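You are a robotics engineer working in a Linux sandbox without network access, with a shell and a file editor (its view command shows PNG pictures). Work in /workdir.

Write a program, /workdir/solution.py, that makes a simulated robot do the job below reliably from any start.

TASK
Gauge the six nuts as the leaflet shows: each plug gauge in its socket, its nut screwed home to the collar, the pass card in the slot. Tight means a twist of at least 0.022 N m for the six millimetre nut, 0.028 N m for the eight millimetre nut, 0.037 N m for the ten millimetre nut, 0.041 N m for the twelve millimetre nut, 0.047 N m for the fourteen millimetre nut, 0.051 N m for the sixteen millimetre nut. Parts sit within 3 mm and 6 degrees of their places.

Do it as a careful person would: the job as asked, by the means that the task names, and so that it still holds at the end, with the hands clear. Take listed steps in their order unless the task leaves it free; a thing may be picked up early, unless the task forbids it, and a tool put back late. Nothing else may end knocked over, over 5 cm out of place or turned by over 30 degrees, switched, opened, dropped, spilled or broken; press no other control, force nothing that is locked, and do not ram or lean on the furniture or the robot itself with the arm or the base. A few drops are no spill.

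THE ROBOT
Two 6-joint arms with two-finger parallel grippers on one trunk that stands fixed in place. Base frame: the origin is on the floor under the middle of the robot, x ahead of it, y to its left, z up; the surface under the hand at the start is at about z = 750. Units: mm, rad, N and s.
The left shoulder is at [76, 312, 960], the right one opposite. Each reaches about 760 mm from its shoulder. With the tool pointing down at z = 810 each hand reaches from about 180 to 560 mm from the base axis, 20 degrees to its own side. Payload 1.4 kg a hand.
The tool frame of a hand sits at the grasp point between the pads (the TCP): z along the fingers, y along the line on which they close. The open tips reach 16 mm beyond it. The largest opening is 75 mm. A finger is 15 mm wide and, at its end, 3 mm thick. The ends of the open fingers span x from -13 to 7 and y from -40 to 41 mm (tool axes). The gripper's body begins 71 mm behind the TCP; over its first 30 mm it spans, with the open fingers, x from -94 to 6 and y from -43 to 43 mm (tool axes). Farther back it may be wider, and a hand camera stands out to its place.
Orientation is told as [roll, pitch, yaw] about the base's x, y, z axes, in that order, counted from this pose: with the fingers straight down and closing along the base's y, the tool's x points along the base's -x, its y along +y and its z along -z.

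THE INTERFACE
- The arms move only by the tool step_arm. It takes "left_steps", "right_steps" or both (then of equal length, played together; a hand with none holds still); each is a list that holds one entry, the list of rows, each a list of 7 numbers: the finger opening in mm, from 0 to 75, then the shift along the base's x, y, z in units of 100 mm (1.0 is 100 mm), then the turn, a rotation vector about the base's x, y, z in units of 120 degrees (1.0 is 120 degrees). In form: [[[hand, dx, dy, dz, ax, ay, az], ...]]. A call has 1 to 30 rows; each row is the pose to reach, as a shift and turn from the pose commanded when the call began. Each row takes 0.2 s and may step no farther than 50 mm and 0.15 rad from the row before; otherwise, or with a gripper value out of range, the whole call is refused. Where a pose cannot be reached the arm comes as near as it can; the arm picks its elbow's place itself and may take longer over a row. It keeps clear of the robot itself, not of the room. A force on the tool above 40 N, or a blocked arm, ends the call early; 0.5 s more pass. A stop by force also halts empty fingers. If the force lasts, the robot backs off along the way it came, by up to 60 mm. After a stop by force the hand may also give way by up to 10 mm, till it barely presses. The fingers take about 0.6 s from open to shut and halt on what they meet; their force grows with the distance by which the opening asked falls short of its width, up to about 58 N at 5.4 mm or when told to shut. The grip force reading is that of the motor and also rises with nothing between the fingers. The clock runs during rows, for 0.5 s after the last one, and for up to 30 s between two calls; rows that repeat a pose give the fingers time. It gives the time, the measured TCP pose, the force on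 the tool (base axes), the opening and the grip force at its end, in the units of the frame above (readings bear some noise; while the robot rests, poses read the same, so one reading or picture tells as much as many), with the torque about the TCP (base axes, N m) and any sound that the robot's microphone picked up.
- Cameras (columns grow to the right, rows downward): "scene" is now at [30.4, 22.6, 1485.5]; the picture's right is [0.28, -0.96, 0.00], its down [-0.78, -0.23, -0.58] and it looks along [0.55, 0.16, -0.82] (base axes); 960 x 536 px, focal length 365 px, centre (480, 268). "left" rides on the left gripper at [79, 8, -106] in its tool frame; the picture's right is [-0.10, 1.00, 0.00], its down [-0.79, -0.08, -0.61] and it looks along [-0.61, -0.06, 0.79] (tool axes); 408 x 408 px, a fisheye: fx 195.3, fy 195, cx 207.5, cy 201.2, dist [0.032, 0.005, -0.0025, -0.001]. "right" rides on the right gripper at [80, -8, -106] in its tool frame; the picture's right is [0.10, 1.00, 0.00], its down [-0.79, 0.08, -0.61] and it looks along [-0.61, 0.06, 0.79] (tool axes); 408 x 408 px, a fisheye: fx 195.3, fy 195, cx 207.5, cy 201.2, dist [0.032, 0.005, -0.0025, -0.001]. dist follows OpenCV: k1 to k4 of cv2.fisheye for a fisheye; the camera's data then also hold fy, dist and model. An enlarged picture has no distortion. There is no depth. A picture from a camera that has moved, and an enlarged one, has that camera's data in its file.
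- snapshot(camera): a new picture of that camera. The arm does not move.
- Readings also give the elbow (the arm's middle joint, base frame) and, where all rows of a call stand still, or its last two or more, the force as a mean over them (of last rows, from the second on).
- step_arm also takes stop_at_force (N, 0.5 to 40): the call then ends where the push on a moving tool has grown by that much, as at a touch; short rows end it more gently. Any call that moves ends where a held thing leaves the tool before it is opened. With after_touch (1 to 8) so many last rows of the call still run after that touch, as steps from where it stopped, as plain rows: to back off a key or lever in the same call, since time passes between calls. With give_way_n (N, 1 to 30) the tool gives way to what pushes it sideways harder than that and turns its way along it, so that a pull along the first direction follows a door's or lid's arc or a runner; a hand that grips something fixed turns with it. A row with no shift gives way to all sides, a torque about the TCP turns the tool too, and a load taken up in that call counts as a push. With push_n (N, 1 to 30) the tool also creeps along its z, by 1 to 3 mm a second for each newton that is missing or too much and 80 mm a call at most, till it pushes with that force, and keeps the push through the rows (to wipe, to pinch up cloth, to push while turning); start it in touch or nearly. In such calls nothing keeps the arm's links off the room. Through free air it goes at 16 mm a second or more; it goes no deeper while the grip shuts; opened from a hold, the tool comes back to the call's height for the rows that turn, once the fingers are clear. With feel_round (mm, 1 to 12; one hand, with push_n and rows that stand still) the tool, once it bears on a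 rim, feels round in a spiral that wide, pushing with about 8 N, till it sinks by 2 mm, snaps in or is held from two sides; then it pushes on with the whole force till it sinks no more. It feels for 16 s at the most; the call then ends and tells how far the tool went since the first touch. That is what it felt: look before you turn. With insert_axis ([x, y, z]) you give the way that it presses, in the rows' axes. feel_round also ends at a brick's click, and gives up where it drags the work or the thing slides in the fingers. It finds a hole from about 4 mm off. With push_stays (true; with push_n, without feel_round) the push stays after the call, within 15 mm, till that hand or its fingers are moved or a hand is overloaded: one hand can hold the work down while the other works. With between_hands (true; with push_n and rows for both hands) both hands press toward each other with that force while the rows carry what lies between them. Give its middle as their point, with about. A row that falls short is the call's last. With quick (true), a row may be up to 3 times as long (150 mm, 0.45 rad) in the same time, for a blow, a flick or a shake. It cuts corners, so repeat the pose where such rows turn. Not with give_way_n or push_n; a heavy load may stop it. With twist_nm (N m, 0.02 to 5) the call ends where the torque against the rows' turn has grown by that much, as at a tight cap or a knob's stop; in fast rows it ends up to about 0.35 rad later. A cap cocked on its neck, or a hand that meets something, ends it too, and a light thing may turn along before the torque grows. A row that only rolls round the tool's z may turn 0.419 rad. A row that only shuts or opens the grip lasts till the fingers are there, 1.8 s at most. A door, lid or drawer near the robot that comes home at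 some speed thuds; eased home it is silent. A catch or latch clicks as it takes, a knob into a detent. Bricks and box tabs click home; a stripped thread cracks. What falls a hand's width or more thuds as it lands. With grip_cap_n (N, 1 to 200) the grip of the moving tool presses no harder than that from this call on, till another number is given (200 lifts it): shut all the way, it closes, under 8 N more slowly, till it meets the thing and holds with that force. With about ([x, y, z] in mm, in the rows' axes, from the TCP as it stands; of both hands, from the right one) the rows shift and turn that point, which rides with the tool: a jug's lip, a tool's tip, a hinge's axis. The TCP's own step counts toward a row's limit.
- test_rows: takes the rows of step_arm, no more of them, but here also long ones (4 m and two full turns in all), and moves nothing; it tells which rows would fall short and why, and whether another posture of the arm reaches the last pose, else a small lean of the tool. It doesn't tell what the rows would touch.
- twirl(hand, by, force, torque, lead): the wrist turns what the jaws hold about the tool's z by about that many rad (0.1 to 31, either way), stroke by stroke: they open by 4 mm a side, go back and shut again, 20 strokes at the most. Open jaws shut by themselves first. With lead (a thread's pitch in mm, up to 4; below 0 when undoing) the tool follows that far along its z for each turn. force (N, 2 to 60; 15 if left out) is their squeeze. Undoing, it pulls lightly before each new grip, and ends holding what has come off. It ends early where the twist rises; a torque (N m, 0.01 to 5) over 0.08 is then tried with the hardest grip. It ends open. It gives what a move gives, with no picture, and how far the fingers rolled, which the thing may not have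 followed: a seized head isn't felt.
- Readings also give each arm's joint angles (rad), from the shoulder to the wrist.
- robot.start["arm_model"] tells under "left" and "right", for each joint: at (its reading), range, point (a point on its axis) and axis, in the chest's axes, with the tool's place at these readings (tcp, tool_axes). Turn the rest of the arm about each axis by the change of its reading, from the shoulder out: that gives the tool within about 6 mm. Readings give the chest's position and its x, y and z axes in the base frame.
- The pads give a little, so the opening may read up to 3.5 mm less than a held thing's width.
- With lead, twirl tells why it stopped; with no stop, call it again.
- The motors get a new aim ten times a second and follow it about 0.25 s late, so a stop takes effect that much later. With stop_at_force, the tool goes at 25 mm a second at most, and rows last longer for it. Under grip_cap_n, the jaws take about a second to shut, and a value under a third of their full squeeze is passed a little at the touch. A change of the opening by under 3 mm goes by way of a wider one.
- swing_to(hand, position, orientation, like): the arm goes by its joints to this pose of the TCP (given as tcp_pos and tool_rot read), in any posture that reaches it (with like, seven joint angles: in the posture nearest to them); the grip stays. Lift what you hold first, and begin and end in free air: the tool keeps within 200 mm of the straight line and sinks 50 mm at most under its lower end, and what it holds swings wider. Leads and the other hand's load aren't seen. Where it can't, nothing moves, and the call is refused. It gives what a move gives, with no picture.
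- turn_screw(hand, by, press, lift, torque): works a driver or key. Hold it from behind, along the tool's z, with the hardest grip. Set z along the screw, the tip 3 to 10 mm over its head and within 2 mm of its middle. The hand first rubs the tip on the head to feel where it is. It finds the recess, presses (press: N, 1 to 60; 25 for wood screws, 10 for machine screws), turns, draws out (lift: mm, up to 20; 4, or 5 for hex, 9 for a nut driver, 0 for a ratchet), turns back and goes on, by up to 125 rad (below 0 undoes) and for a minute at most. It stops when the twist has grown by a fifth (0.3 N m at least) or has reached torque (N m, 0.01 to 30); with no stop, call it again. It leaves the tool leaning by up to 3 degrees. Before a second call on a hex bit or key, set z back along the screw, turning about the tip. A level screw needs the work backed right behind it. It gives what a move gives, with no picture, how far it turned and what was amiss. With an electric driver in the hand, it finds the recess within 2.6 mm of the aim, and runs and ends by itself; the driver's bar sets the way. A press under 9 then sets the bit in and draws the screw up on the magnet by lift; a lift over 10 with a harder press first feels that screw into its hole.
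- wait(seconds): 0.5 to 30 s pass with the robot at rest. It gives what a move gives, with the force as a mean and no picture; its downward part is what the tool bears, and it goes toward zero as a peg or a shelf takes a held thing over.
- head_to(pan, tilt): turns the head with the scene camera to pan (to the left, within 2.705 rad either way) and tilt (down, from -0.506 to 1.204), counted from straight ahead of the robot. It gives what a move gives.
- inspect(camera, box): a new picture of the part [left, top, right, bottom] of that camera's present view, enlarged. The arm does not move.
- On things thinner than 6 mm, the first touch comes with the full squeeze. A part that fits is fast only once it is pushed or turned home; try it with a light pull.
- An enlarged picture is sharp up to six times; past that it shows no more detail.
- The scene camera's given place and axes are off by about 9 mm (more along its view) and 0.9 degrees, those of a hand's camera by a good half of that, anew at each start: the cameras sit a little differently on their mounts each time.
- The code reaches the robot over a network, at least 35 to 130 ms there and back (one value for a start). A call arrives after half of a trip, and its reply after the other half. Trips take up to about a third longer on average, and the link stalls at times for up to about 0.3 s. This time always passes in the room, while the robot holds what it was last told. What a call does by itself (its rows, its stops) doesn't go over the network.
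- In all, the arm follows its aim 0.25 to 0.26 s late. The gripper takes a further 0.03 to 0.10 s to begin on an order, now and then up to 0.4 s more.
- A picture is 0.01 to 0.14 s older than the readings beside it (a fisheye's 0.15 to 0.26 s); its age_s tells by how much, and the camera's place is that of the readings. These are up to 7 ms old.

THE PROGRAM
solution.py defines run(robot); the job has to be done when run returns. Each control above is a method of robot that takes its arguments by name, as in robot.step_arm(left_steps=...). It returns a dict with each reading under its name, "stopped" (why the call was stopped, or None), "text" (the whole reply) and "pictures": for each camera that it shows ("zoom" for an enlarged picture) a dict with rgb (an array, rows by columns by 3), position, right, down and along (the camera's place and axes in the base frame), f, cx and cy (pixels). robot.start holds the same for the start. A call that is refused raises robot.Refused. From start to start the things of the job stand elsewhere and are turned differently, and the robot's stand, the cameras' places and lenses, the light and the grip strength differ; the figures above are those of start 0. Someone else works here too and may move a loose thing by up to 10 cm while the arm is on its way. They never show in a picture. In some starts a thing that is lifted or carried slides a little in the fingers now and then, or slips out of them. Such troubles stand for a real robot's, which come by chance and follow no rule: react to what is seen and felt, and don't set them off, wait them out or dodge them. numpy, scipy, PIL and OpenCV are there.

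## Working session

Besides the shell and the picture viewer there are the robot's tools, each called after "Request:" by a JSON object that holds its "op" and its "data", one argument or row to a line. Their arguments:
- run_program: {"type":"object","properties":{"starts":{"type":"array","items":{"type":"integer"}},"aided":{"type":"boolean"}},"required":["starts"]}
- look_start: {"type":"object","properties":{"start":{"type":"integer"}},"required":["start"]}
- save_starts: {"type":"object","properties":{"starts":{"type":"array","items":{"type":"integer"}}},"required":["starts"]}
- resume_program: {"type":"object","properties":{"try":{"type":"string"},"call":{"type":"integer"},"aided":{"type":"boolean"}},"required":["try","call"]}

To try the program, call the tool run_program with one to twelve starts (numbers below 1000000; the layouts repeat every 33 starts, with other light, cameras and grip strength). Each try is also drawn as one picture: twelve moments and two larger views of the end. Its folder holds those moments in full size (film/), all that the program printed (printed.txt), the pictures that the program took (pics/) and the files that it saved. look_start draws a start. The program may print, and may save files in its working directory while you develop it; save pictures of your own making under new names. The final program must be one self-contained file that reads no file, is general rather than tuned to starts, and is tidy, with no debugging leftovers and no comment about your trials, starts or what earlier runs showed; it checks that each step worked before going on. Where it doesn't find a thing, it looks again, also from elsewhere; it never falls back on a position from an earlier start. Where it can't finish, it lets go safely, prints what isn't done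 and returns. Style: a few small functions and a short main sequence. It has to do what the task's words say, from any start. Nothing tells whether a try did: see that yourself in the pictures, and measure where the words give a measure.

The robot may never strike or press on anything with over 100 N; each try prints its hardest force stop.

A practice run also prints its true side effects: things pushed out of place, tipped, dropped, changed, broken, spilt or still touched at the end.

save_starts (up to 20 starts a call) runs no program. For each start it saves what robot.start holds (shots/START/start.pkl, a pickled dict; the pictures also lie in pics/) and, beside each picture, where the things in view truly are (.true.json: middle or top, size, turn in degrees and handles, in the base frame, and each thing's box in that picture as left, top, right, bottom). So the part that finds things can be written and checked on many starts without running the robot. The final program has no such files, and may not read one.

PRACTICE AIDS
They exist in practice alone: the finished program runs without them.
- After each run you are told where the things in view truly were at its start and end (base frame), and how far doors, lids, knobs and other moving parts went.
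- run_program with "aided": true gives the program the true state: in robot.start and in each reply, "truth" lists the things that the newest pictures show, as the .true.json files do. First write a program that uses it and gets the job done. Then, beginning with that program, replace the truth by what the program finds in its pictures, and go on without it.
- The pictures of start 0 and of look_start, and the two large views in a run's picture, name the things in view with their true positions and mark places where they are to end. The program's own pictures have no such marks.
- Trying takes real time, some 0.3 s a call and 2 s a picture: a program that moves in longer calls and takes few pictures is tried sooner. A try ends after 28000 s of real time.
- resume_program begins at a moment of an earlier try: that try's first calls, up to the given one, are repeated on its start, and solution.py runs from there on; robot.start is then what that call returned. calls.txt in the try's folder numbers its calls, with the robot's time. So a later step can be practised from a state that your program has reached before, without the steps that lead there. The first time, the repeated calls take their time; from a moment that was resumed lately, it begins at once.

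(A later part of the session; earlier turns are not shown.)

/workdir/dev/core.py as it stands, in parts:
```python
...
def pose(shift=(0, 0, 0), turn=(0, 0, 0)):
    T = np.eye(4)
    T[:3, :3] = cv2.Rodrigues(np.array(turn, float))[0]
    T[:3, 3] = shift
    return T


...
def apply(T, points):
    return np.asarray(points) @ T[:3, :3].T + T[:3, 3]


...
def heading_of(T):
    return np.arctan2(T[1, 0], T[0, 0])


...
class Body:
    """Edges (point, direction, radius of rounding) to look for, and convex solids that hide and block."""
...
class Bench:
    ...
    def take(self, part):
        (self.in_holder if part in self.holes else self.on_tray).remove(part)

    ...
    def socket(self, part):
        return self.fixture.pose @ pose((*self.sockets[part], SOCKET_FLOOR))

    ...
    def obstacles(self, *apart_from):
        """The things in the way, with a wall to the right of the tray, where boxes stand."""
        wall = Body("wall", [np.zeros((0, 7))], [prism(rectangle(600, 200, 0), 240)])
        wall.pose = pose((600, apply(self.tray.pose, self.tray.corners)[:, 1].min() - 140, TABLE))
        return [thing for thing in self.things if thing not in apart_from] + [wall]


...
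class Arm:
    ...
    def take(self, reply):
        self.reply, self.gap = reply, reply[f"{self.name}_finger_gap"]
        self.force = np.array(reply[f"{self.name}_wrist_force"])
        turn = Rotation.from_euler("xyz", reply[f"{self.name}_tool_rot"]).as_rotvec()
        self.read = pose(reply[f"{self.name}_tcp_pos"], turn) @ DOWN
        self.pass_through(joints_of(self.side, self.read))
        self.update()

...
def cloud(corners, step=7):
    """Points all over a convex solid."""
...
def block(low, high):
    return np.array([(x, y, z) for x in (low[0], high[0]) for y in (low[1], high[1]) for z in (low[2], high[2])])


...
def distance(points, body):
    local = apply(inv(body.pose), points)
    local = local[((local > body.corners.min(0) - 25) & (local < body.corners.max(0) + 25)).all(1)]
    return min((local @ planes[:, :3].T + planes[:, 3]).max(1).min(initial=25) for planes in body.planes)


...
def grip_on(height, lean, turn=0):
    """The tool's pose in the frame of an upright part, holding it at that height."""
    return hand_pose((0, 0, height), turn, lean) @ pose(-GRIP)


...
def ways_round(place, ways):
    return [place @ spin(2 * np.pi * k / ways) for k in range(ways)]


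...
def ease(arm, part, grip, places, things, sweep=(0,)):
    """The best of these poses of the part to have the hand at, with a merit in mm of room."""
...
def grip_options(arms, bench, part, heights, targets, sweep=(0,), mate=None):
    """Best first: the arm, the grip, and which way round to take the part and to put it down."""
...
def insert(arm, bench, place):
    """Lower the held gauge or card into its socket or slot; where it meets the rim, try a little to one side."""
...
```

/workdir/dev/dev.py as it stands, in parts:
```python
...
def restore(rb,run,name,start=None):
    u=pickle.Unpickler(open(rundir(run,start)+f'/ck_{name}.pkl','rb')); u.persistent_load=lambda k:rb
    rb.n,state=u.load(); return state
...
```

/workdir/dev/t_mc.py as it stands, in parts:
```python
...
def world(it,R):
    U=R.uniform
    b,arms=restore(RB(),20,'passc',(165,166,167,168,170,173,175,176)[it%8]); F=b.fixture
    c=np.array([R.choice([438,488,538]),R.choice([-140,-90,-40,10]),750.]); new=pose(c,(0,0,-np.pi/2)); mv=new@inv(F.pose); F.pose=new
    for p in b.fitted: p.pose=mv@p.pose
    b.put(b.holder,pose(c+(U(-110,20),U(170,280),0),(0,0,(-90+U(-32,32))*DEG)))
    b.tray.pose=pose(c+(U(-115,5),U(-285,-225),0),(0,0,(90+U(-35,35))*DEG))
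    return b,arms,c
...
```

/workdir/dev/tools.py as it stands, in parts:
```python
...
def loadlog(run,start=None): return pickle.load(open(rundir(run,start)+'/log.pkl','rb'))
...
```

```bash
cd /workdir/dev; cat hooks.py ed.py vm.py; cat ../solution.py; for s in 198 207 209; do echo == $s; ls ../runs/021_start$s; cat ../runs/021_start$s/dbg.txt | tail -40; done
```

```text
"""Development logging: wraps functions of core."""
from dev import *
import traceback, functools
DBG=open('dbg.txt','w'); RB=[None]; PICS=[True]
def say(*a):
    print(RB[0].n,*a,file=DBG,flush=True)
def f1(v): return '['+' '.join('%.1f'%x for x in v)+']'
def miss(a,goal):
    v=as_vector(a.tool@inv(goal)); return f1(np.r_[(a.tool-goal)[:3,3],v[3:]/DEG])
def tname(part):
    n=part.name
    if 'gauge' in n: return NAMES[int(n[1:].split()[0])]+' plug'
    if 'nut' in n: return WORDS[int(n[1:].split()[0])]+' milli'
    return 'pass card' if 'card' in n else n
def tru(part):
    for t in getattr(RB[0],'truth',[]):
        if t['name'].startswith(tname(part)) or (' ' not in part.name or 'card' in part.name) and tname(part) in t['name']: return f"true {t['centre']} yaw {t['yaw']} tilt {t.get('tilt')}"
    return ''
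def hook(owner,name):
    def deco(f):
        orig=getattr(owner,name)
        @functools.wraps(orig)
        def g(*a,**k): return f(orig,*a,**k)
        setattr(owner,name,g)
    return deco
@hook(core,'sight')
def _(o,arm,bench,base,point,*a,**k):
    before=arm.tool; ih=arm.in_hand
    try: V=o(arm,bench,base,point,*a,**k)
    except Trouble as e: say('  sight FAILED',e); raise
    others=bench.things+arm.fingers
    say('  sight',arm.name[0],base and base.name,f1(vec(inv(before)@arm.tool)),base and 'q%.2f n%d'%agreement(V,base,others))
    if PICS[0]:
        for i,v in enumerate(V): show(RB[0],v,[t for t in bench.things if t.pose is not None]+arm.fingers,others,'ab'[i])
    return V
@hook(core,'refit')
def _(o,views,part,*a,**k):
    before=part.pose; q=o(views,part,*a,**k)
    say('    refit',part.name,'q%.2f'%q,f1(vec(up(-part.pivot)@inv(before)@part.pose@up(part.pivot))),'at',f1(apply(part.pose,(0,0,part.length/2))),tru(part)); return q
@hook(core.Arm,'settle')
def _(o,arm,goal,within,*a,**k):
    n=RB[0].n; r=o(arm,goal,within,*a,**k); say('  settle',RB[0].n-n,miss(arm,goal),'trim',f1(arm.trim*1e3)); return r
@hook(core.Arm,'grip')
def _(o,arm,*a,**k):
    b=arm.tool; o(arm,*a,**k); say('  grip',a,'gap',arm.gap,miss(arm,b))
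@hook(core.Arm,'take')
def _(o,arm,reply):
    o(arm,reply)
    L=[l for l in reply['text'].split('\n') if not l.startswith(('t:','left_','right_','chest','head','left joints','right joints'))] if reply is not RB[0].start else []
    if L or reply.get('stopped'): say('  TEXT',reply.get('stopped'),L)
@hook(core,'rise')
def _(o,arm,h,*a,**k):
    g=up(h)@arm.tool; o(arm,h,*a,**k); say('  rise',round(h),miss(arm,g),'gap',arm.gap)
@hook(core,'lower')
def _(o,arm,goal,*a,**k):
    n=RB[0].n; r=o(arm,goal,*a,**k); say('  lower',RB[0].n-n,miss(arm,goal),'lag',f1((arm.aim-arm.read)[:3,3])); return r
@hook(core,'choose_grip')
def _(o,arms,bench,part,*a,**k):
    n=RB[0].n; r=o(arms,bench,part,*a,**k); g=r[1]
    say('PLAN',part.name,r[0].name,'lean %.0f'%(np.arctan2(g[0,2],-g[2,2])/DEG),'h %.0f'%apply(g,GRIP)[2],'calls',RB[0].n-n,'t',r[0].reply['t']); return r
@hook(core,'persist')
def _(o,arms,bench,step,part):
    w=bench.wide; checkpoint(RB[0],part.name.replace(' ','')[:5],(bench,arms)); return o(arms,bench,step,part)
def session(main):
    def run(robot):
        rb=RB[0]=Log(robot); t0=time.time()
        try: main(rb)
        except Exception as e: say(traceback.format_exc()); print('EXC',rb.n,repr(e))
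        finally: rb.save(); print('calls',rb.n,'real',round(time.time()-t0))
    return run
class Replay:
    """Feeds the logged replies of a run again."""
    Refused=Exception
    def __init__(s,run,start,first=0): s.log=loadlog(run,start); s.start=s.log[0][2]; s.n=0; s.first=first
    def __getattr__(s,n):
        def f(**k):
            s.n+=1; name,_,r=s.log[s.n-s.first]
            assert name==n,(s.n,name,n)
            if r.get('truth'): s.truth=r['truth']
            return r
        if n=='truth': return []
        return f
@hook(core,'stroke')
def _(o,arm,nut,arc,careful):
    gaps=[]; f=arm.follow
    def g(*a,**k): f(*a,**k); gaps.append((arm.gap,miss(arm,a[0][-1]),arm.reply[arm.name+'_torque'][2]))
    arm.follow=g
    try: r=o(arm,nut,arc,careful)
    finally: del arm.follow
    say('  stroke',int(careful),'start',gaps[0][1],'end',gaps[-1][1],[x[0] for x in gaps[1:]],[x[2] for x in gaps[1:]],r); return r
for name in ('thread_left','is_caught'):
    @hook(core,name)
    def _(o,*a,name=name,**k):
        r=o(*a,**k); say(' ',name.upper(),round(float(r),2)); return r
def slot(tag):
    k=0
    while True:
        try: os.mkdir(f'/tmp/slot_{tag}_{k}'); return k
        except FileExistsError: k+=1
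@hook(core,'withdraw')
def _(o,arm):
    if arm.name=='right':
        say('WITHDRAW',[(t['name'][:9],t['centre'],t['yaw'],t.get('tilt')) for t in getattr(RB[0],'truth',[])])
    o(arm)
def _print(*a): print(RB[0].n,*a); say(*a)
core.print=_print
@hook(core.Bench,'review')
def _(o,b):
    o(b)
    for t in b.things: say('   review',t.name,None if t.pose is None else f1(apply(t.pose,(0,0,t.length/2))),tru(t))
def sub(f,*pairs):
    f='/workdir/dev/'+f; s=open(f).read()
    for a,b in pairs:
        assert s.count(a)>=1,(f,a)
        s=s.replace(a,b)
    open(f,'w').write(s)
def cut(f,a,b,new):
    f='/workdir/dev/'+f; s=open(f).read(); i=s.index(a); j=s.index(b,i+1) if b else len(s)
    open(f,'w').write(s[:i]+new+s[j:])
import sys,glob,cv2
sys.path.insert(0,'/workdir/dev')
from mont import mont
run=int(sys.argv[1]); st=sys.argv[2]; cols=int(sys.argv[3]); scale=float(sys.argv[4])
fs=sorted(glob.glob(f'/workdir/runs/{run:03d}_start{st}/v*.jpg'))
if len(sys.argv)>5:
    if '-' in sys.argv[5]:
        lo,hi=map(int,sys.argv[5].split('-')); fs=[f for f in fs if lo<=int(f.split('/v')[-1][:4])<=hi]
    else: fs=[f for f in fs if str(int(f.split('/v')[-1][:4])) in sys.argv[5:]]
print(len(fs)); mont([cv2.imread(f) for f in fs],'/workdir/pics/a.png',cols,scale)
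import sys; sys.path.insert(0,'/workdir/dev')
from hooks import *
@session
def run(rb):
    bench, arms = Bench(rb), [Arm(rb, "left"), Arm(rb, "right")]
    core.set_up(arms,bench); left,right=arms; card=bench.card
    for s in (16,14): core.persist(arms,bench,core.seat_gauge,bench.gauges[s])
    core.park(right); core.approach(left,bench,card,HALF_GRIP,14); core.pick(left,bench,card)
    checkpoint(rb,'picked',(bench,arms))
    core.hand_over(left,right,bench)
    core.persist(arms,bench,core.seat_card,card)
    core.stand_down(arms,bench)
== 198
calls.txt
ck.txt
ck_M14ga.pkl
ck_M16ga.pkl
ck_picked.pkl
dbg.txt
film
film.png
log.pkl
pics
printed.txt
solution.py
v0017a.jpg
v0017b.jpg
v0022a.jpg
v0022b.jpg
v0028a.jpg
v0028b.jpg
v0033a.jpg
v0033b.jpg
v0050a.jpg
v0050b.jpg
v0055a.jpg
v0055b.jpg
v0084a.jpg
v0084b.jpg
v0089a.jpg
v0089b.jpg
v0094a.jpg
v0094b.jpg
v0105a.jpg
v0105b.jpg
v0110a.jpg
v0110b.jpg
v0137a.jpg
v0137b.jpg
v0141a.jpg
v0141b.jpg
v0146a.jpg
v0146b.jpg
v0158a.jpg
v0158b.jpg
v0166a.jpg
v0166b.jpg
v0170a.jpg
v0170b.jpg
110   sight l fixture [0.0 -0.6 -0.0 0.1 -0.1 0.1] q0.95 n355
116   settle 6 [-0.2 0.5 -0.8 0.1 0.1 0.0] trim [-0.0 -13.4 13.0 -14.8 4.8 1.7]
128   lower 12 [0.2 0.7 -0.2 -0.1 -0.4 0.1] lag [1.5 -0.8 0.3]
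130   grip (29,) gap 29.3 [0.1 -0.1 0.3 -0.1 -0.1 -0.0]
134   rise 30 [0.1 0.1 -0.6 0.0 0.0 0.1] gap 29.3
137   sight l fixture [-0.4 0.2 -0.3 -0.0 -0.1 0.0] q0.97 n341
137     refit M14 gauge q0.86 [-0.1 0.1 -0.1 -0.1 -0.3 -0.2] at [522.3 29.5 796.9] true [526.0, 36.0, 797.0] yaw -90.0 tilt 0
141   sight l holder [0.0 -0.4 0.9 0.1 0.4 -0.1] q0.93 n228
141     refit pass card q0.89 [0.3 -0.1 0.0 -0.2 -0.0 0.3] at [345.0 182.2 787.0] true [347.0, 188.0, 787.0] yaw -70.0 tilt 0
143   settle 2 [0.9 0.3 0.8 -0.1 0.0 0.4] trim [-3.9 4.3 -1.3 -3.4 0.0 6.8]
146   sight l holder [-0.3 -0.2 -0.7 0.1 0.2 0.1] q0.96 n195
146     refit pass card q0.93 [0.5 0.1 0.0 -0.0 -0.4 0.2] at [345.2 182.0 787.0] true [347.0, 188.0, 787.0] yaw -70.0 tilt 0
148   settle 1 [0.9 0.2 -0.1 -0.1 0.1 -0.0] trim [-0.9 10.2 1.7 -13.8 -2.6 5.9]
149   grip (0, 60) gap 3.0 [-0.1 -0.0 -0.0 -0.0 0.1 0.1]
153   rise 35 [0.3 -0.7 -0.5 -0.2 -0.1 0.0] gap 3.0
155   settle 1 [-0.7 -0.7 1.1 -0.3 0.1 0.1] trim [-0.7 -3.1 -0.8 -3.1 -1.7 2.7]
158     refit pass card q0.98 [-0.0 0.6 -0.2 0.0 0.0 0.0] at [349.9 -0.8 927.0] true [353.0, 6.0, 928.0] yaw -89.0 tilt 0
158   sight l None [0.0 -0.0 -0.0 0.0 -0.0 -0.0] None
162   settle 2 [1.5 -0.4 -0.9 -0.2 0.1 -0.0] trim [0.3 6.1 4.5 -4.7 -3.3 -0.2]
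166   sight r None [0.2 0.1 0.1 0.0 0.1 0.1] None
166     refit pass card q0.92 [2.2 0.1 -0.6 0.2 -0.6 0.1] at [349.8 1.6 926.4] true [353.0, 6.0, 928.0] yaw -89.0 tilt 0
167   settle 1 [0.6 -0.6 1.0 -0.3 0.0 -0.1] trim [0.3 6.1 4.5 -4.7 -3.3 -0.2]
170   sight r None [0.1 -0.0 0.1 -0.0 0.0 0.0] None
170     refit pass card q0.93 [0.7 0.2 0.2 -0.0 -0.0 -0.1] at [349.5 2.3 926.6] true [353.0, 6.0, 928.0] yaw -89.0 tilt 0
177   settle 7 [1.5 -2.2 0.8 -0.3 -0.2 -0.2] trim [28.0 28.0 -0.5 -23.6 6.0 2.8]
178   grip (0, 60) gap 0.0 [-7.4 1.9 -0.6 0.0 1.0 1.2]
178 Traceback (most recent call last):
  File "/workdir/dev/hooks.py", line 67, in run
    try: main(rb)
         ~~~~^^^^
  File "solution.py", line 10, in run
    core.hand_over(left,right,bench)
    ~~~~~~~~~~~~~~^^^^^^^^^^^^^^^^^^
  File "/workdir/dev/core.py", line 1049, in hand_over
    close_on(taker, card, 60)
    ~~~~~~~~^^^^^^^^^^^^^^^^^
  File "/workdir/dev/core.py", line 1015, in close_on
    raise Trouble(f"the {part.name} was not gripped squarely")
core.Trouble: the pass card was not gripped squarely

== 207
calls.txt
ck.txt
ck_M14ga.pkl
ck_M16ga.pkl
dbg.txt
film
film.png
log.pkl
pics
printed.txt
solution.py
v0018a.jpg
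v0018b.jpg
v0023a.jpg
v0023b.jpg
v0029a.jpg
v0029b.jpg
v0034a.jpg
v0034b.jpg
v0046a.jpg
v0046b.jpg
v0051a.jpg
v0051b.jpg
v0077a.jpg
v0077b.jpg
v0082a.jpg
v0082b.jpg
v0087a.jpg
v0087b.jpg
v0101a.jpg
v0101b.jpg
v0107a.jpg
v0107b.jpg
v0136a.jpg
v0136b.jpg
82   sight l holder [-0.4 1.4 0.8 0.3 0.5 -0.1] q0.90 n286
82     refit M14 gauge q0.88 [0.1 0.1 0.0 -0.2 0.1 -0.3] at [519.2 258.7 796.0] true [527.0, 265.0, 796.0] yaw -120.0 tilt 0
84   settle 2 [-0.6 0.4 1.5 0.0 -0.2 0.1] trim [0.1 1.3 2.6 -0.5 3.2 -2.7]
87   sight l holder [-0.4 -0.2 -0.7 0.1 0.1 -0.0] q0.97 n236
87     refit M14 gauge q0.90 [-0.1 -0.0 0.0 -0.0 -0.1 0.2] at [519.1 258.7 796.0] true [527.0, 265.0, 796.0] yaw -120.0 tilt 0
91   settle 3 [1.1 -0.2 0.2 -0.1 0.0 0.1] trim [2.6 5.9 -4.4 -0.7 2.7 1.0]
92   grip (0, 60) gap 18.5 [0.2 -0.0 0.1 0.0 0.0 -0.1]
97   rise 35 [-0.8 0.7 -0.2 0.1 0.4 0.1] gap 18.5
101     refit M14 gauge q0.92 [0.2 0.0 -0.1 0.2 -0.7 0.0] at [573.2 29.1 940.6] true [579.0, 35.0, 941.0] yaw -149.0 tilt 9
101   sight l fixture [1.3 -1.6 0.6 -0.4 -0.1 0.1] q0.84 n297
103   settle 2 [-0.7 -1.2 1.1 -0.0 0.2 -0.2] trim [1.4 -8.3 4.9 -12.4 -3.1 -2.7]
107     refit M14 gauge q0.95 [-0.0 0.1 0.2 0.1 -0.2 0.0] at [570.0 28.7 837.3] true [576.0, 34.0, 837.0] yaw -150.0 tilt 1
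107   sight l fixture [-0.3 0.4 0.2 -0.1 -0.1 0.1] q0.93 n358
114   settle 7 [-0.5 -0.4 1.6 -0.0 0.0 -0.1] trim [-0.6 -4.4 -4.9 -9.6 2.9 1.7]
126   lower 12 [0.6 -0.1 0.2 -0.1 -0.2 0.1] lag [3.0 -1.3 1.1]
128   grip (29,) gap 29.4 [1.9 -0.6 0.5 -0.2 -0.5 0.1]
132   rise 30 [-0.1 -0.4 3.5 -0.1 -0.3 -0.1] gap 29.4
136   sight l fixture [-1.5 -0.0 -0.6 -0.0 -0.2 0.0] q0.95 n345
136     refit M14 gauge q0.85 [-0.1 0.0 -0.1 0.0 -0.3 -0.0] at [569.9 29.9 796.9] true [576.0, 35.0, 797.0] yaw -150.0 tilt 0
137   TEXT None ['left hand out of reach, approached as far as the arm can: row 23 (row 23: joint 6 at its end (1 is at the shoulder); short by 8.0 mm and 0.052 rad)']
137 Traceback (most recent call last):
  File "/workdir/dev/hooks.py", line 67, in run
    try: main(rb)
         ~~~~^^^^
  File "solution.py", line 8, in run
    core.park(right); core.approach(left,bench,card,HALF_GRIP,14); core.pick(left,bench,card)
                      ~~~~~~~~~~~~~^^^^^^^^^^^^^^^^^^^^^^^^^^^^^^
  File "/workdir/dev/core.py", line 1000, in approach
    travel(arm, part.pose @ grip, opening)
    ~~~~~~^^^^^^^^^^^^^^^^^^^^^^^^^^^^^^^^
  File "/workdir/dev/core.py", line 949, in travel
    arm.go(gateway(arm) if arm.parked else aloft(arm, arm.tool), aloft(arm, goal), opening=opening)
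    ~~~~~~^^^^^^^^^^^^^^^^^^^^^^^^^^^^^^^^^^^^^^^^^^^^^^^^^^^^^^^^^^^^^^^^^^^^^^^^^^^^^^^^^^^^^^^^^
  File "/workdir/dev/core.py", line 742, in go
    self.follow(path[1:] + path[-1:], opening)
    ~~~~~~~~~~~^^^^^^^^^^^^^^^^^^^^^^^^^^^^^^^
  File "/workdir/dev/core.py", line 736, in follow
    raise Trouble(f"the {self.name} arm fell short ({reply['stopped'] or 'out of reach'})")
core.Trouble: the left arm fell short (out of reach)

== 209
calls.txt
ck.txt
ck_M14ga.pkl
ck_M16ga.pkl
ck_picked.pkl
dbg.txt
film
film.png
log.pkl
pics
printed.txt
solution.py
v0019a.jpg
v0019b.jpg
v0025a.jpg
v0025b.jpg
v0032a.jpg
v0032b.jpg
v0039a.jpg
v0039b.jpg
v0055a.jpg
v0055b.jpg
v0060a.jpg
v0060b.jpg
v0083a.jpg
v0083b.jpg
v0090a.jpg
v0090b.jpg
v0095a.jpg
v0095b.jpg
v0106a.jpg
v0106b.jpg
v0113a.jpg
v0113b.jpg
v0137a.jpg
v0137b.jpg
v0141a.jpg
v0141b.jpg
v0147a.jpg
v0147b.jpg
v0163a.jpg
v0163b.jpg
v0170a.jpg
v0170b.jpg
v0174a.jpg
v0174b.jpg
113   sight l fixture [0.2 -0.0 0.2 -0.0 -0.1 0.0] q0.93 n366
115   settle 2 [-0.2 -0.2 -0.7 -0.1 -0.2 0.1] trim [-1.4 -10.9 8.6 -15.3 0.6 1.2]
127   lower 12 [0.7 -0.1 -0.4 -0.0 -0.1 0.1] lag [1.2 -1.7 -0.8]
129   grip (29,) gap 29.4 [2.5 -1.7 3.8 -0.4 -0.6 -0.0]
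134   rise 30 [-0.5 0.1 -1.2 0.0 -0.0 -0.1] gap 29.4
137   sight l fixture [-0.2 0.4 -0.2 -0.0 -0.0 -0.0] q0.96 n347
137     refit M14 gauge q0.89 [-0.0 0.0 -0.1 0.1 -0.3 0.1] at [529.2 -50.5 796.9] true [526.0, -65.0, 797.0] yaw -90.0 tilt 0
141   sight l holder [-0.9 1.7 1.6 0.1 0.7 0.7] q0.94 n235
141     refit pass card q0.90 [0.1 -0.1 -0.0 -0.1 0.3 0.4] at [342.3 199.8 787.0] true [341.0, 188.0, 787.0] yaw -101.0 tilt 0
143   settle 2 [-0.3 -0.3 1.5 0.0 -0.2 0.0] trim [-0.9 3.7 0.1 0.1 -0.8 0.1]
147   sight l holder [0.0 -1.0 0.5 0.2 0.1 -0.2] q0.97 n203
147     refit pass card q0.90 [0.2 -0.2 0.0 -0.3 -0.2 0.2] at [342.3 199.6 787.0] true [341.0, 188.0, 787.0] yaw -101.0 tilt 0
152   settle 4 [-0.3 -0.2 -1.1 -0.0 0.1 -0.1] trim [-1.8 2.4 -6.9 7.5 1.1 -3.6]
153   grip (0, 60) gap 2.9 [0.1 0.2 0.5 0.0 0.0 -0.0]
157   rise 35 [-0.7 -0.9 -0.6 -0.0 0.2 0.1] gap 2.9
160   settle 2 [0.7 0.5 1.7 -0.1 -0.1 0.2] trim [-0.1 1.4 -6.6 0.4 4.3 4.8]
163     refit pass card q0.95 [-0.0 -0.3 0.2 0.1 0.1 0.1] at [350.5 0.5 927.9] true [348.0, -11.0, 930.0] yaw -90.0 tilt 0
163   sight l None [-0.0 0.0 0.0 0.0 0.0 0.0] None
167   settle 2 [-0.0 0.1 -0.4 -0.1 0.2 0.0] trim [-1.7 1.5 0.6 5.8 1.0 2.1]
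170   sight r None [0.1 0.1 0.0 0.0 -0.0 0.0] None
170     refit pass card q0.91 [2.4 1.4 1.6 -0.3 -0.4 0.2] at [349.2 3.0 929.5] true [348.0, -11.0, 930.0] yaw -90.0 tilt 0
171   settle 1 [0.1 -1.0 0.4 -0.2 0.1 0.1] trim [-1.7 1.5 0.6 5.8 1.0 2.1]
174   sight r None [0.0 0.0 -0.0 -0.0 0.0 0.0] None
174     refit pass card q0.90 [1.4 -0.3 -0.1 0.1 -0.2 -0.1] at [349.5 4.4 929.5] true [348.0, -11.0, 930.0] yaw -90.0 tilt 0
181   settle 7 [1.1 -2.5 -0.9 -0.3 0.2 -0.5] trim [28.0 23.1 10.7 -28.0 4.2 -4.4]
182   grip (0, 60) gap 0.0 [-7.1 1.5 -1.0 0.1 1.2 1.3]
182 Traceback (most recent call last):
  File "/workdir/dev/hooks.py", line 67, in run
    try: main(rb)
         ~~~~^^^^
  File "solution.py", line 10, in run
    core.hand_over(left,right,bench)
    ~~~~~~~~~~~~~~^^^^^^^^^^^^^^^^^^
  File "/workdir/dev/core.py", line 1049, in hand_over
    close_on(taker, card, 60)
    ~~~~~~~~^^^^^^^^^^^^^^^^^
  File "/workdir/dev/core.py", line 1015, in close_on
    raise Trouble(f"the {part.name} was not gripped squarely")
core.Trouble: the pass card was not gripped squarely
```

```bash
cd /workdir; cat > /tmp/w/h1.py <<'E'
import sys; sys.path.insert(0,'/workdir/dev')
from dev import *
L=loadlog(21,198)
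for i in range(166,len(L)):
    n,k,r=L[i]
    if n=='step_arm':
        print(i,n,{a:np.round(np.array(b)[0,-1],3).tolist() if 'steps' in a else b for a,b in k.items()})
        print('   ',r['left_tcp_pos'],r['left_tool_rot'],r['left_finger_gap'],r['left_wrist_force'],'|',r['right_tcp_pos'],r['right_tool_rot'],r['right_finger_gap'],r['right_wrist_force'],r['stopped'])
print(L[-1][2]['text'])
E
python3 /tmp/w/h1.py; python3 dev/vm.py 21 198 3 0.6 158 166 170; ls runs/021_start198/film
```

```text
167 step_arm {'right_steps': [22.0, -0.002, 0.157, -0.153, 0.004, 0.002, 0.001]}
    [356.5, 25.0, 944.4] [-0.066, -0.796, -1.532] 3.0 [-0.7, 0.8, 0.1] | [354.1, -29.3, 966.0] [0.078, -0.797, 1.503] 22.0 [2.1, -0.3, 2.5] None
171 step_arm {'right_steps': [22.0, -0.006, 0.181, -0.176, -0.0, -0.0, -0.0]}
    [355.0, 39.4, 937.2] [-0.093, -0.742, -1.489] 3.0 [0.3, 4.7, -0.4] | [356.8, -17.9, 956.3] [0.077, -0.812, 1.489] 22.0 [-1.0, -7.3, 3.6] None
172 step_arm {'right_steps': [22.0, -0.028, 0.053, -0.071, -0.004, 0.0, 0.005]}
    [352.1, 45.8, 933.2] [-0.108, -0.714, -1.475] 3.0 [0.2, 6.9, -2.3] | [355.4, -14.5, 951.0] [0.07, -0.804, 1.498] 22.0 [-0.2, -8.2, 3.8] None
173 step_arm {'right_steps': [22.0, -0.015, 0.027, -0.019, -0.0, 0.001, 0.004]}
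    [350.9, 49.4, 931.3] [-0.112, -0.696, -1.471] 3.0 [-0.6, 7.5, -0.8] | [354.3, -12.8, 948.4] [0.074, -0.801, 1.494] 22.0 [0.6, -7.5, 4.8] None
174 step_arm {'right_steps': [22.0, -0.005, 0.014, 0.016, 0.002, -0.001, 0.004]}
    [350.7, 49.6, 931.1] [-0.112, -0.696, -1.471] 3.0 [-0.7, 8.4, -2.0] | [354.2, -12.3, 948.1] [0.075, -0.803, 1.498] 22.0 [-0.4, -8.6, 4.0] None
175 step_arm {'right_steps': [22.0, -0.001, 0.006, 0.011, 0.001, -0.001, 0.002]}
    [350.7, 49.7, 931.0] [-0.112, -0.696, -1.471] 3.0 [-1.2, 7.8, -1.5] | [354.3, -12.4, 948.2] [0.072, -0.803, 1.503] 22.0 [0.6, -8.3, 4.2] None
176 step_arm {'right_steps': [22.0, 0.002, 0.004, 0.01, 0.001, -0.0, 0.0]}
    [350.6, 49.7, 930.9] [-0.112, -0.695, -1.471] 3.0 [-0.5, 7.5, -1.7] | [354.2, -12.6, 948.2] [0.073, -0.799, 1.501] 22.0 [-1.3, -8.1, 3.6] None
177 step_arm {'right_steps': [22.0, 0.0, 0.007, 0.008, 0.002, -0.0, 0.001]}
    [350.6, 49.8, 930.9] [-0.113, -0.695, -1.469] 3.0 [-1.8, 7.7, -1.5] | [354.5, -12.7, 948.2] [0.072, -0.796, 1.506] 22.0 [-2.9, -10.0, 3.4] None
178 step_arm {'right_steps': [0, 0, 0, 0, 0, 0, 0], 'grip_cap_n': 60}
    [354.4, 51.7, 930.8] [-0.103, -0.693, -1.463] 3.0 [0.4, 8.8, -1.8] | [347.1, -10.8, 947.8] [0.097, -0.796, 1.509] 0.0 [-3.3, -9.4, 2.5] None
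t: 213.7
left_tcp_pos: [354.4, 51.7, 930.8]
left_tool_rot: [-0.103, -0.693, -1.463]
left_wrist_force: [0.4, 8.8, -1.8]
left_mean force: [-0.12, 8.18, -1.78]
left_torque: [-0.65, 0.12, -0.1]
left_finger_gap: 3.0
left_gripper_force: 57.8
left_joint angles: [0.522, 0.227, 0.0, 1.833, 0.717, 0.96, -0.862]
left_elbow: [129.0, 260.1, 1216.8]
right_tcp_pos: [347.1, -10.8, 947.8]
right_tool_rot: [0.097, -0.796, 1.509]
right_wrist_force: [-3.3, -9.4, 2.5]
right_mean force: [-3.06, -9.2, 2.64]
right_torque: [0.8, -0.05, 0.15]
right_finger_gap: 0.0
right_gripper_force: 44.7
right_joint angles: [0.593, 0.229, 0.0, 1.806, 0.635, 0.897, -0.791]
right_elbow: [126.0, -254.7, 1217.0]
right joints allow a turn about the tool's z of: [2.967, -1.222]
chest position: [-0.1, -0.1, 960.1]
chest axes: [[1.0, 0.0, 0.0], [0.0, 1.0, 0.0], [0.0, 0.0, 1.0]]
head pan, tilt: [-0.119, 1.002]
6
00_0s.png
01_23s.png
02_38s.png
03_57s.png
04_67s.png
05_87s.png
06_99s.png
07_123s.png
08_138s.png
09_164s.png
10_182s.png
11_214s.png
```

View /workdir/runs/021_start198/film.png

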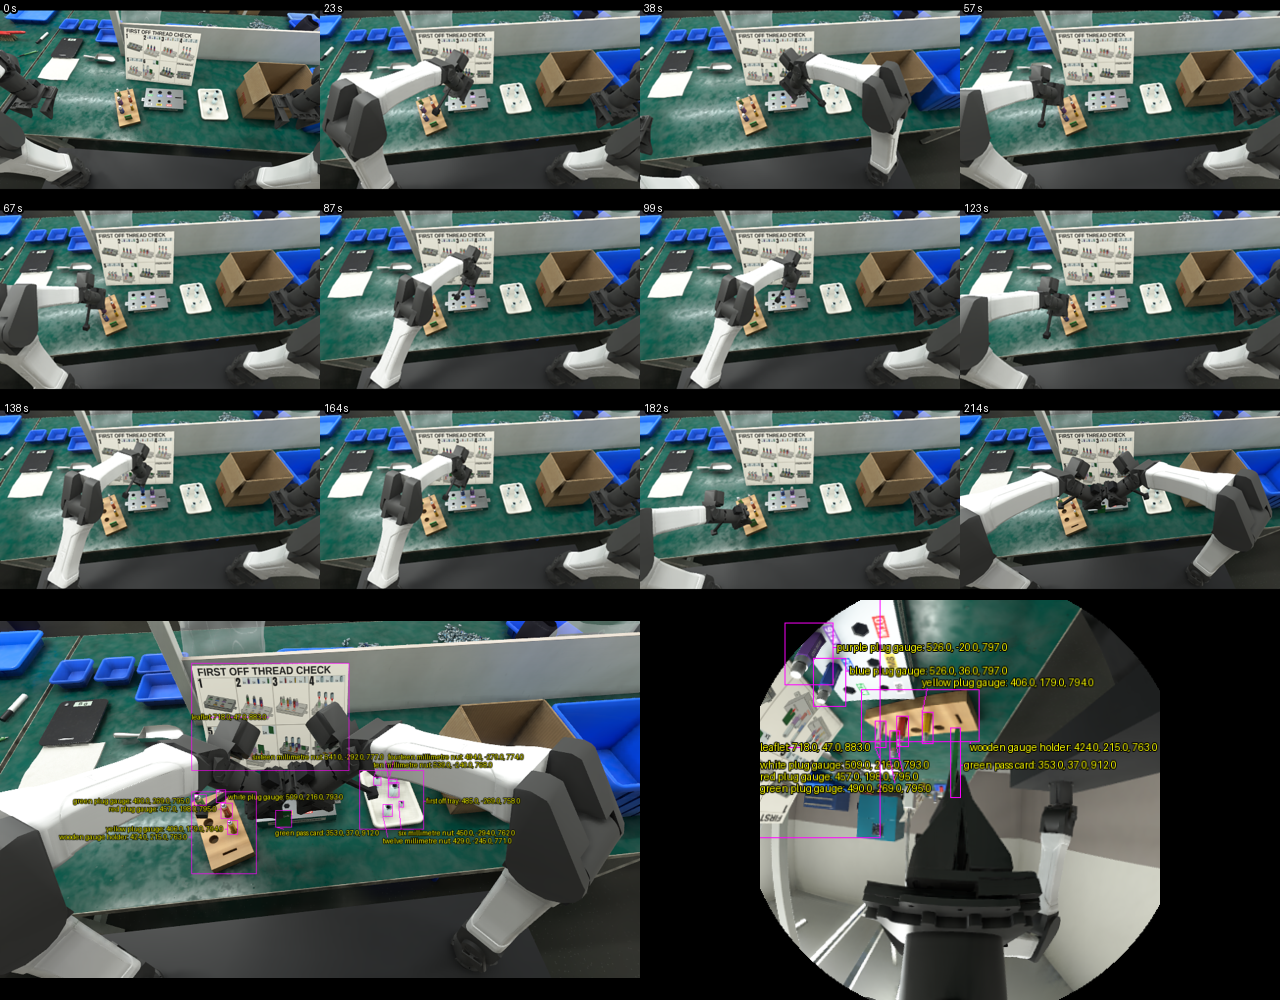

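```bash
cd /workdir; python3 -c "
import cv2
a=cv2.imread('runs/021_start198/film/11_214s.png'); print(a.shape)
h,w=a.shape[:2]
cv2.imwrite('pics/b.png',cv2.resize(a[int(h*.1):int(h*.7),int(w*.25):int(w*.7)],None,fx=3,fy=3,interpolation=cv2.INTER_CUBIC))"
```

```text
(400, 640, 3)
```

View /workdir/pics/b.png

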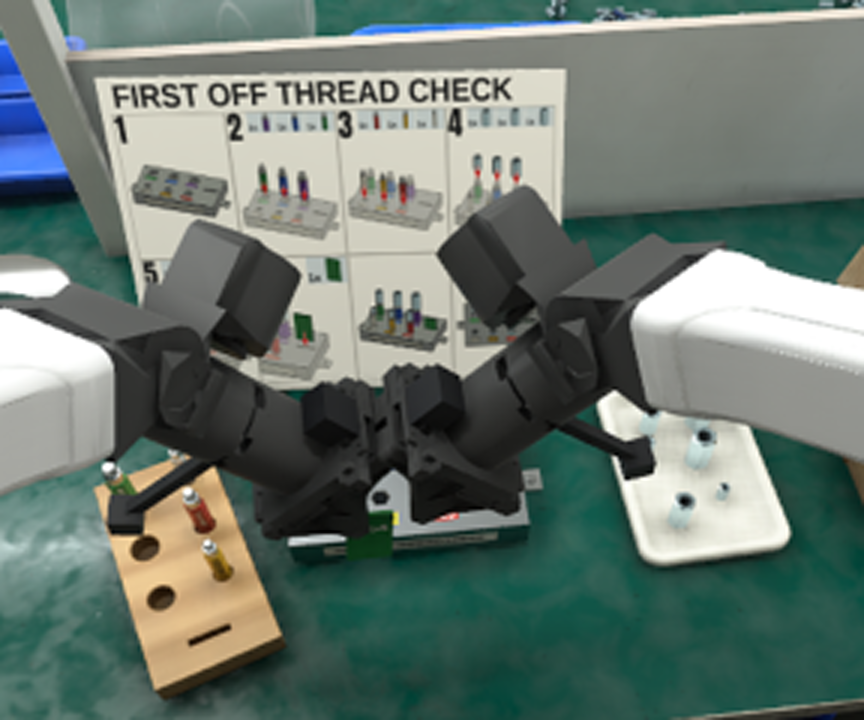

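View /workdir/pics/a.png

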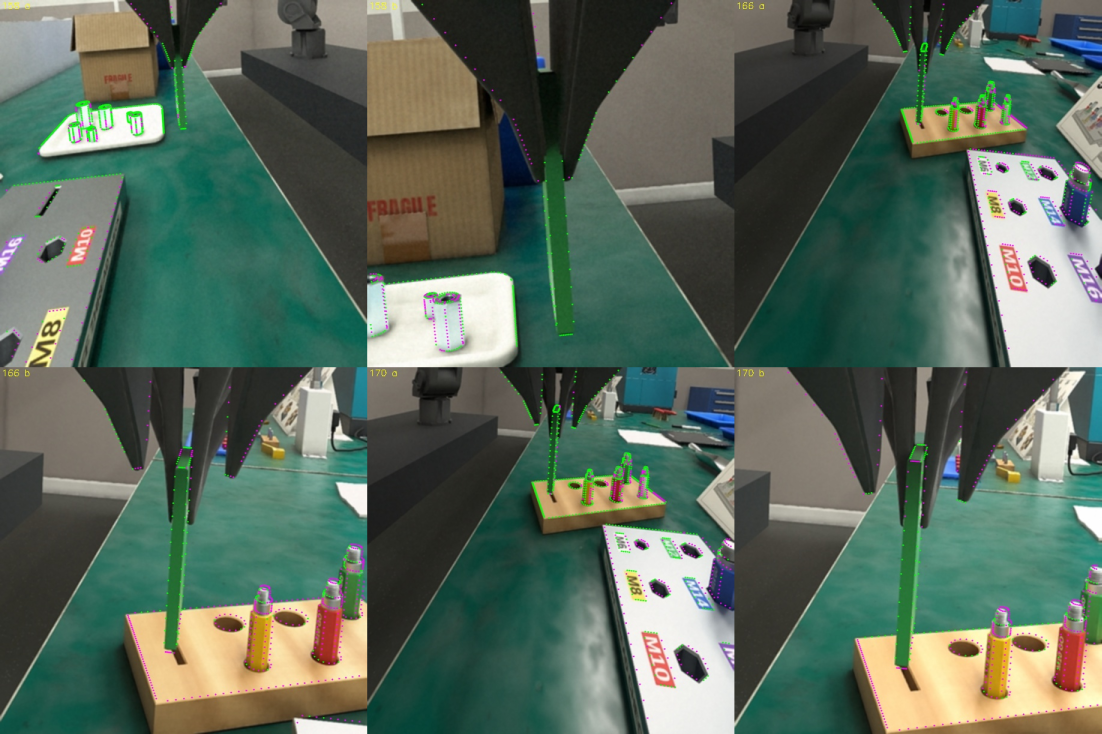

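```bash
cd /workdir; ls shots; cat dev/t_mc.py; cat /tmp/w/mc2.py; cat dev/dev.py; nproc
```

```text
0
1
10
11
2
3
4
5
6
7
8
9
from dev import *
class RB: pass
def world(it,R):
    U=R.uniform
    b,arms=restore(RB(),20,'passc',(165,166,167,168,170,173,175,176)[it%8]); F=b.fixture
    c=np.array([R.choice([438,488,538]),R.choice([-140,-90,-40,10]),750.]); new=pose(c,(0,0,-np.pi/2)); mv=new@inv(F.pose); F.pose=new
    for p in b.fitted: p.pose=mv@p.pose
    b.put(b.holder,pose(c+(U(-110,20),U(170,280),0),(0,0,(-90+U(-32,32))*DEG)))
    b.tray.pose=pose(c+(U(-115,5),U(-285,-225),0),(0,0,(90+U(-35,35))*DEG))
    return b,arms,c
if __name__=='__main__':
  R=np.random.default_rng(1)
  for it in range(200):
    b,A,c=world(it,R); card=b.card; T=ways_round(b.socket(card),2)
    o=grip_options(A,b,card,(50,),T)
    if o: continue
    print(it,'F',c[:2],'card',card.pose[:2,3].round(),round(heading_of(card.pose)/DEG))
    things=b.obstacles(card)
    for arm in A:
        for k in (0,1):
            leans=np.arange(-60,100,8)
            for tag,pl in (('take',ways_round(card.pose,2)[k]),('put ',T[k])):
                m=[ease(arm,card,grip_on(50,l*DEG),[pl],things)[0] for l in leans]
                if max(m)>-3: print('   ',arm.name[0],k,tag,' '.join('%3.0f'%max(x,-9) if x>-9 else '  .' for x in m))
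import sys; sys.path.insert(0,'/workdir/dev')
from t_mc import *
R=np.random.default_rng(1); n=0
for it in range(400):
    b,A,c=world(it,R); card=b.card; T=ways_round(b.socket(card),2); things=b.obstacles(card)
    o=grip_options(A,b,card,(50,),T)
    m=[ease(A[0],card,HALF_GRIP,[card.pose],things)[0],ease(A[0],card,HALF_GRIP,T,things)[0],ease(A[1],card,HALF_GRIP,T[1:],things)[0]]
    if not o or min(m[0],m[2])<2: print(it,bool(o),c[:2],card.pose[:2,3].round(),round(heading_of(card.pose)/DEG),np.array(m).round())
for a in A: print(a.joints_for(pose((350,0,CRUISE),(0,0,-a.side*np.pi/2))@HALF_GRIP))
import sys,os,copy; sys.path.insert(0,'/workdir/dev')
from tools import *
class Log:
    def __init__(s,robot): s.robot=robot; s.log=[('start',{},robot.start)]; s.start=robot.start; s.Refused=robot.Refused; s.n=0
    def __getattr__(s,n):
        def f(**k):
            s.n+=1
            r=getattr(s.robot,n)(**k); s.log.append((n,k,{a:b for a,b in r.items() if a!='pictures' or n in('inspect','snapshot')})); s.last=r
            if r.get('truth'): s.truth=r['truth']
            return r
        return f
    def save(s): pickle.dump(s.log,open('log.pkl','wb'))
class P(pickle.Pickler):
    def persistent_id(s,o): return "robot" if type(o).__name__ in ("Log","Replay") else None
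def checkpoint(rb,name,state):
    P(open(f'ck_{name}.pkl','wb')).dump((rb.n,state)); open('ck.txt','a').write(f'{name} {rb.n}; ')
def restore(rb,run,name,start=None):
    u=pickle.Unpickler(open(rundir(run,start)+f'/ck_{name}.pkl','rb')); u.persistent_load=lambda k:rb
    rb.n,state=u.load(); return state
def show(rb,view,bodies,others,tag=''):
    im=draw(view,bodies,others,1.5,True); cv2.putText(im,f'{rb.n} {tag}',(2,14),0,.5,(0,255,255),1); cv2.imwrite(f'v{rb.n:04d}{tag}.jpg',im)
def truth(rb,word):
    for t in rb.truth:
        if word in t['name']: return t
def fix(rb,b,arm,anchors,point,wide=False,loose={},half=45):
    point=np.array(point,float); others=b.things+arm.fingers; before=arm.tool; was={k:k.pose for k in loose}
    V=[arm.view(point-(0,0,45),105)]
    if not wide: V.append(arm.view(point,half))
    if wide: V[0].pose=inv(search(V[0],anchors,others,V[0].pose,[8,8,8,.05,.05,.05]))@V[0].pose
    align(V,dict.fromkeys(anchors),others,(6,6,6,.04,.04,.04))
    arm.learn(V[0].pose@inv(V[0].on_hand))
    was={k:k.pose for k in loose}
    if loose: align(V[-1:],loose,others)
    print(rb.n,'fix',vec(inv(before)@arm.tool),[round(float(agreement(V,a,others)[0]),2) for a in [anchors[0],*loose]],*[vec(inv(was[k])@k.pose) for k in loose])
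    if arm.held in loose: arm.in_hand=inv(arm.tool)@arm.held.pose
    for i,v in enumerate(V): show(rb,v,anchors+list(loose)+arm.fingers,others,'ab'[i])
    return V
def rep(rb,arm,tag,goal):
    L=[l for l in arm.reply['text'].split('\n') if not l.startswith(('t:','left_','right_','chest','head','left joints','right joints'))]
    print(rb.n,tag,'miss',vec(pose(-goal[:3,3])@arm.tool@inv(goal)@pose(goal[:3,3])),'F',arm.force,'Mz',arm.reply[arm.name+'_torque'][2],'gap',arm.gap,arm.reply['stopped'] or '',L or '')
def facing(a,T,off=0):
    rad=np.arctan2(T[1,3]-300*a.side,T[0,3]-60)+off
    return T@spin(np.round(wrap(rad-heading_of(T))/(60*DEG))*60*DEG)
2
```

```bash
cd /workdir; cat > /tmp/w/h2.py <<'E'
import sys; sys.path.insert(0,'/workdir/dev')
from dev import *
class RB: pass
for s,ns in ((198,(167,171,172,177)),(209,(171,175,176,181))):
    L=loadlog(21,s); b,A=restore(RB(),21,'picked',s)
    for n in ns:
        for a in A: a.take(L[n][2])
        palm=Body('palm',[np.zeros((0,7))],[block((-94,-55,-150),(12,55,-71))]); palm.pose=A[0].tool
        pts=apply(A[1].tool,cloud(block((-94,-55,-150),(12,55,-71)),3))
        print(s,n,'dist',round(distance(pts,palm),1),[apply(a.tool,(-94,0,-71)).round(1) for a in A],[apply(a.tool,(-94,0,-101)).round(1) for a in A],A[0].force)
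E
python3 /tmp/w/h2.py
```

```text
198 167 dist 23.2 [array([ 350.1,   -0.3, 1063.6]), array([ 351.2,  -15.7, 1081.2])] [array([ 350.1,   21. , 1084.7]), array([ 351.3,  -36.9, 1102.5])] [-0.7  0.8  0.1]
198 171 dist 18.6 [array([ 350.8,    6.9, 1055.2]), array([ 353.9,   -6.1, 1071.9])] [array([ 350.8,   27.2, 1077.4]), array([ 353.6,  -27.6, 1092.8])] [ 0.3  4.7 -0.4]
198 172 dist 16.7 [array([ 349.8,   10.3, 1050.4]), array([ 352. ,   -1.7, 1066.6])] [array([ 350. ,   29.9, 1073.1]), array([ 351.7,  -23.1, 1087.6])] [ 0.2  6.9 -2.3]
198 177 dist 16.0 [array([ 349.1,   12.3, 1047.5]), array([ 351.1,    1.1, 1063.6])] [array([ 349.4,   31.5, 1070.5]), array([ 351.1,  -20.1, 1084.9])] [-1.8  7.7 -1.5]
209 171 dist 24.8 [array([ 350.5,   -0.2, 1063.4]), array([ 348.2,  -15.1, 1083.8])] [array([ 350.3,   21.1, 1084.5]), array([ 348.2,  -36.4, 1104.9])] [-0.6  2.   0.9]
209 175 dist 20.2 [array([ 351.9,    7.4, 1054.3]), array([ 351.3,   -5.7, 1074. ])] [array([ 351.7,   27.5, 1076.6]), array([ 351.1,  -27.4, 1094.8])] [-0.7  4.6 -0.1]
209 176 dist 17.4 [array([ 351.3,   11.4, 1048.7]), array([ 350.6,   -0.2, 1067.6])] [array([ 351.3,   30.8, 1071.6]), array([ 350.4,  -21.5, 1088.7])] [-0.9  7.1 -1.7]
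209 181 dist 16.9 [array([ 350.7,   13.3, 1045.5]), array([ 350. ,    2.3, 1064.8])] [array([ 350.9,   32.4, 1068.7]), array([ 349.9,  -19. , 1086. ])] [-0.7  8.5 -1.7]
```

```bash
cd /workdir; cat > /tmp/w/mc3.py <<'E'
import sys; sys.path.insert(0,'/workdir/dev')
from t_mc import *
R=np.random.default_rng(int(sys.argv[1])); n=0
HG=lambda h,l: pose((-13,0,0))@grip_on(h,l*DEG)
for it in range(300):
    b,A,c=world(it,R); card=b.card; T=ways_round(b.socket(card),2); things=b.obstacles(card)
    o=grip_options(A,b,card,(50,),T)
    if o: continue
    ls=(37,41,45,49,53,57,61,65)
    print(it,c[:2],card.pose[:2,3].round(),round(heading_of(card.pose)/DEG),np.array([ease(A[0],card,HG(41,l),[card.pose],things)[0] for l in ls]).round(),np.array([ease(A[1],card,HG(53,l),T[1:],things)[0] for l in ls]).round(),flush=True)
E
(python3 /tmp/w/mc3.py 1 > /tmp/w/m1.txt & python3 /tmp/w/mc3.py 2 > /tmp/w/m2.txt; wait); cat /tmp/w/m1.txt /tmp/w/m2.txt
```

```text
0 [488. -40.] [430. 106.] -61 [10. 10. 10. 10. 10. 11. 11. -0.] [10. 10. 10. 10. 10. 10.  9. -2.]
11 [488.  10.] [405. 263.] -80 [ 9.  9.  9.  9.  9. 10. 10. -2.] [10. 10. 10. 10. 10. 10.  8. -3.]
19 [538.  10.] [449. 255.] -84 [ 8.  9.  9.  9.  9.  9. 10. -2.] [10. 10. 10. 10. 10. 10. 10.  9.]
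21 [538.  10.] [425. 156.] -60 [ 9. 10. 10. 10. 10. 10. 10. -1.] [10. 10. 10. 10. 10. 10.  9. -2.]
42 [488. -40.] [422. 145.] -74 [ 9.  9.  9. 10. 10. 10. 11. -1.] [10. 10. 10. 10. 10. 10.  9. -3.]
104 [538.  10.] [443. 171.] -69 [ 9.  9.  9. 10. 10. 10. 11. -1.] [10. 10. 10. 10. 10. 10. 10.  9.]
112 [538.  10.] [417. 168.] -60 [ 9. 10. 10. 10. 10. 10. 11. -0.] [10. 10. 10. 10. 10. 10.  9. -2.]
127 [538.  10.] [474. 200.] -74 [ 9.  9.  9.  9. 10. 10. 10. -1.] [10. 10. 10. 10. 10. 10. 10.  9.]
133 [538.  10.] [477. 270.] -79 [ 9.  9.  9.  9.  9. 10.  9. -2.] [10. 10. 10. 10. 10. 10.  8. -2.]
168 [538.  10.] [464. 304.] -101 [ -1.  -5.  -8. -12. -19. -27. -37. -52.] [10. 10. 10. 10. 10. 10. 10.  5.]
175 [538.  10.] [429. 242.] -63 [ 9.  9.  9. 10. 10. 10. 10. -0.] [10. 10. 10. 10. 10. 10. 10.  9.]
186 [538.  10.] [414. 250.] -65 [ 9.  9.  9.  9. 10. 10. 10. -1.] [10. 10. 10. 10. 10. 10. 10.  4.]
248 [538. -90.] [486.  83.] -58 [10. 10. 10. 10. 10. 11. 11. -0.] [10. 10. 10. 10. 10. 10. 10.  8.]
287 [538.  10.] [433. 182.] -68 [ 9.  9.  9. 10. 10. 10. 11. -0.] [10. 10. 10. 10. 10. 10. 10.  9.]
27 [538. -40.] [466. 140.] -76 [ 9.  9.  9. 10. 10. 10. 10. -1.] [10. 10. 10. 10. 10. 10.  7. -4.]
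47 [538.  10.] [436. 177.] -71 [ 9.  9.  9. 10. 10. 10. 10. -0.] [10. 10. 10. 10. 10. 10.  9. -2.]
54 [538. -90.] [475. 149.] -82 [ 9.  9.  9.  9. 10. 10. 10. -1.] [10. 10. 10. 10. 10. 10.  7.  3.]
90 [538. -40.] [474. 192.] -84 [ 9.  9.  9.  9.  9. 10. 10. -1.] [10. 10. 10. 10. 10. 10. 10. -1.]
131 [ 538. -140.] [481.  39.] -67 [10. 10. 10. 10. 10. 11. 11. -1.] [  9.   8.   6.   4.   1.  -4. -10. -22.]
166 [538.  10.] [404. 261.] -73 [ 9.  9.  9.  9.  9. 10. 10. -1.] [10. 10. 10. 10. 10. 10. 10.  8.]
186 [538.  10.] [419. 245.] -75 [ 9.  9.  9.  9.  9. 10. 10. -1.] [10. 10. 10. 10. 10. 10. 10. -1.]
194 [538.  10.] [466. 200.] -68 [ 9.  9.  9. 10. 10. 10. 10. -1.] [10. 10. 10. 10. 10. 10.  9. -2.]
203 [538. -40.] [458. 190.] -78 [ 9.  9.  9.  9. 10. 10. 10. -1.] [10. 10. 10. 10. 10. 10. 10.  9.]
248 [ 538. -140.] [463.  47.] -62 [10. 10. 10. 10. 10. 11. 11. -0.] [ 10.  10.   8.   6.   4.  -0.  -6. -14.]
261 [538.  10.] [467. 232.] -90 [ 8.  8.  9.  9.  9.  9.  3. -3.] [10. 10. 10. 10. 10. 10. 10.  3.]
283 [488.  10.] [407. 206.] -67 [ 9.  9.  9. 10. 10. 10. 10. -1.] [10. 10. 10. 10. 10. 10. 10. -1.]
295 [538.  10.] [405. 225.] -58 [ 9.  9. 10. 10. 10. 10. 11. -0.] [10. 10. 10. 10. 10. 10. 10.  9.]
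```

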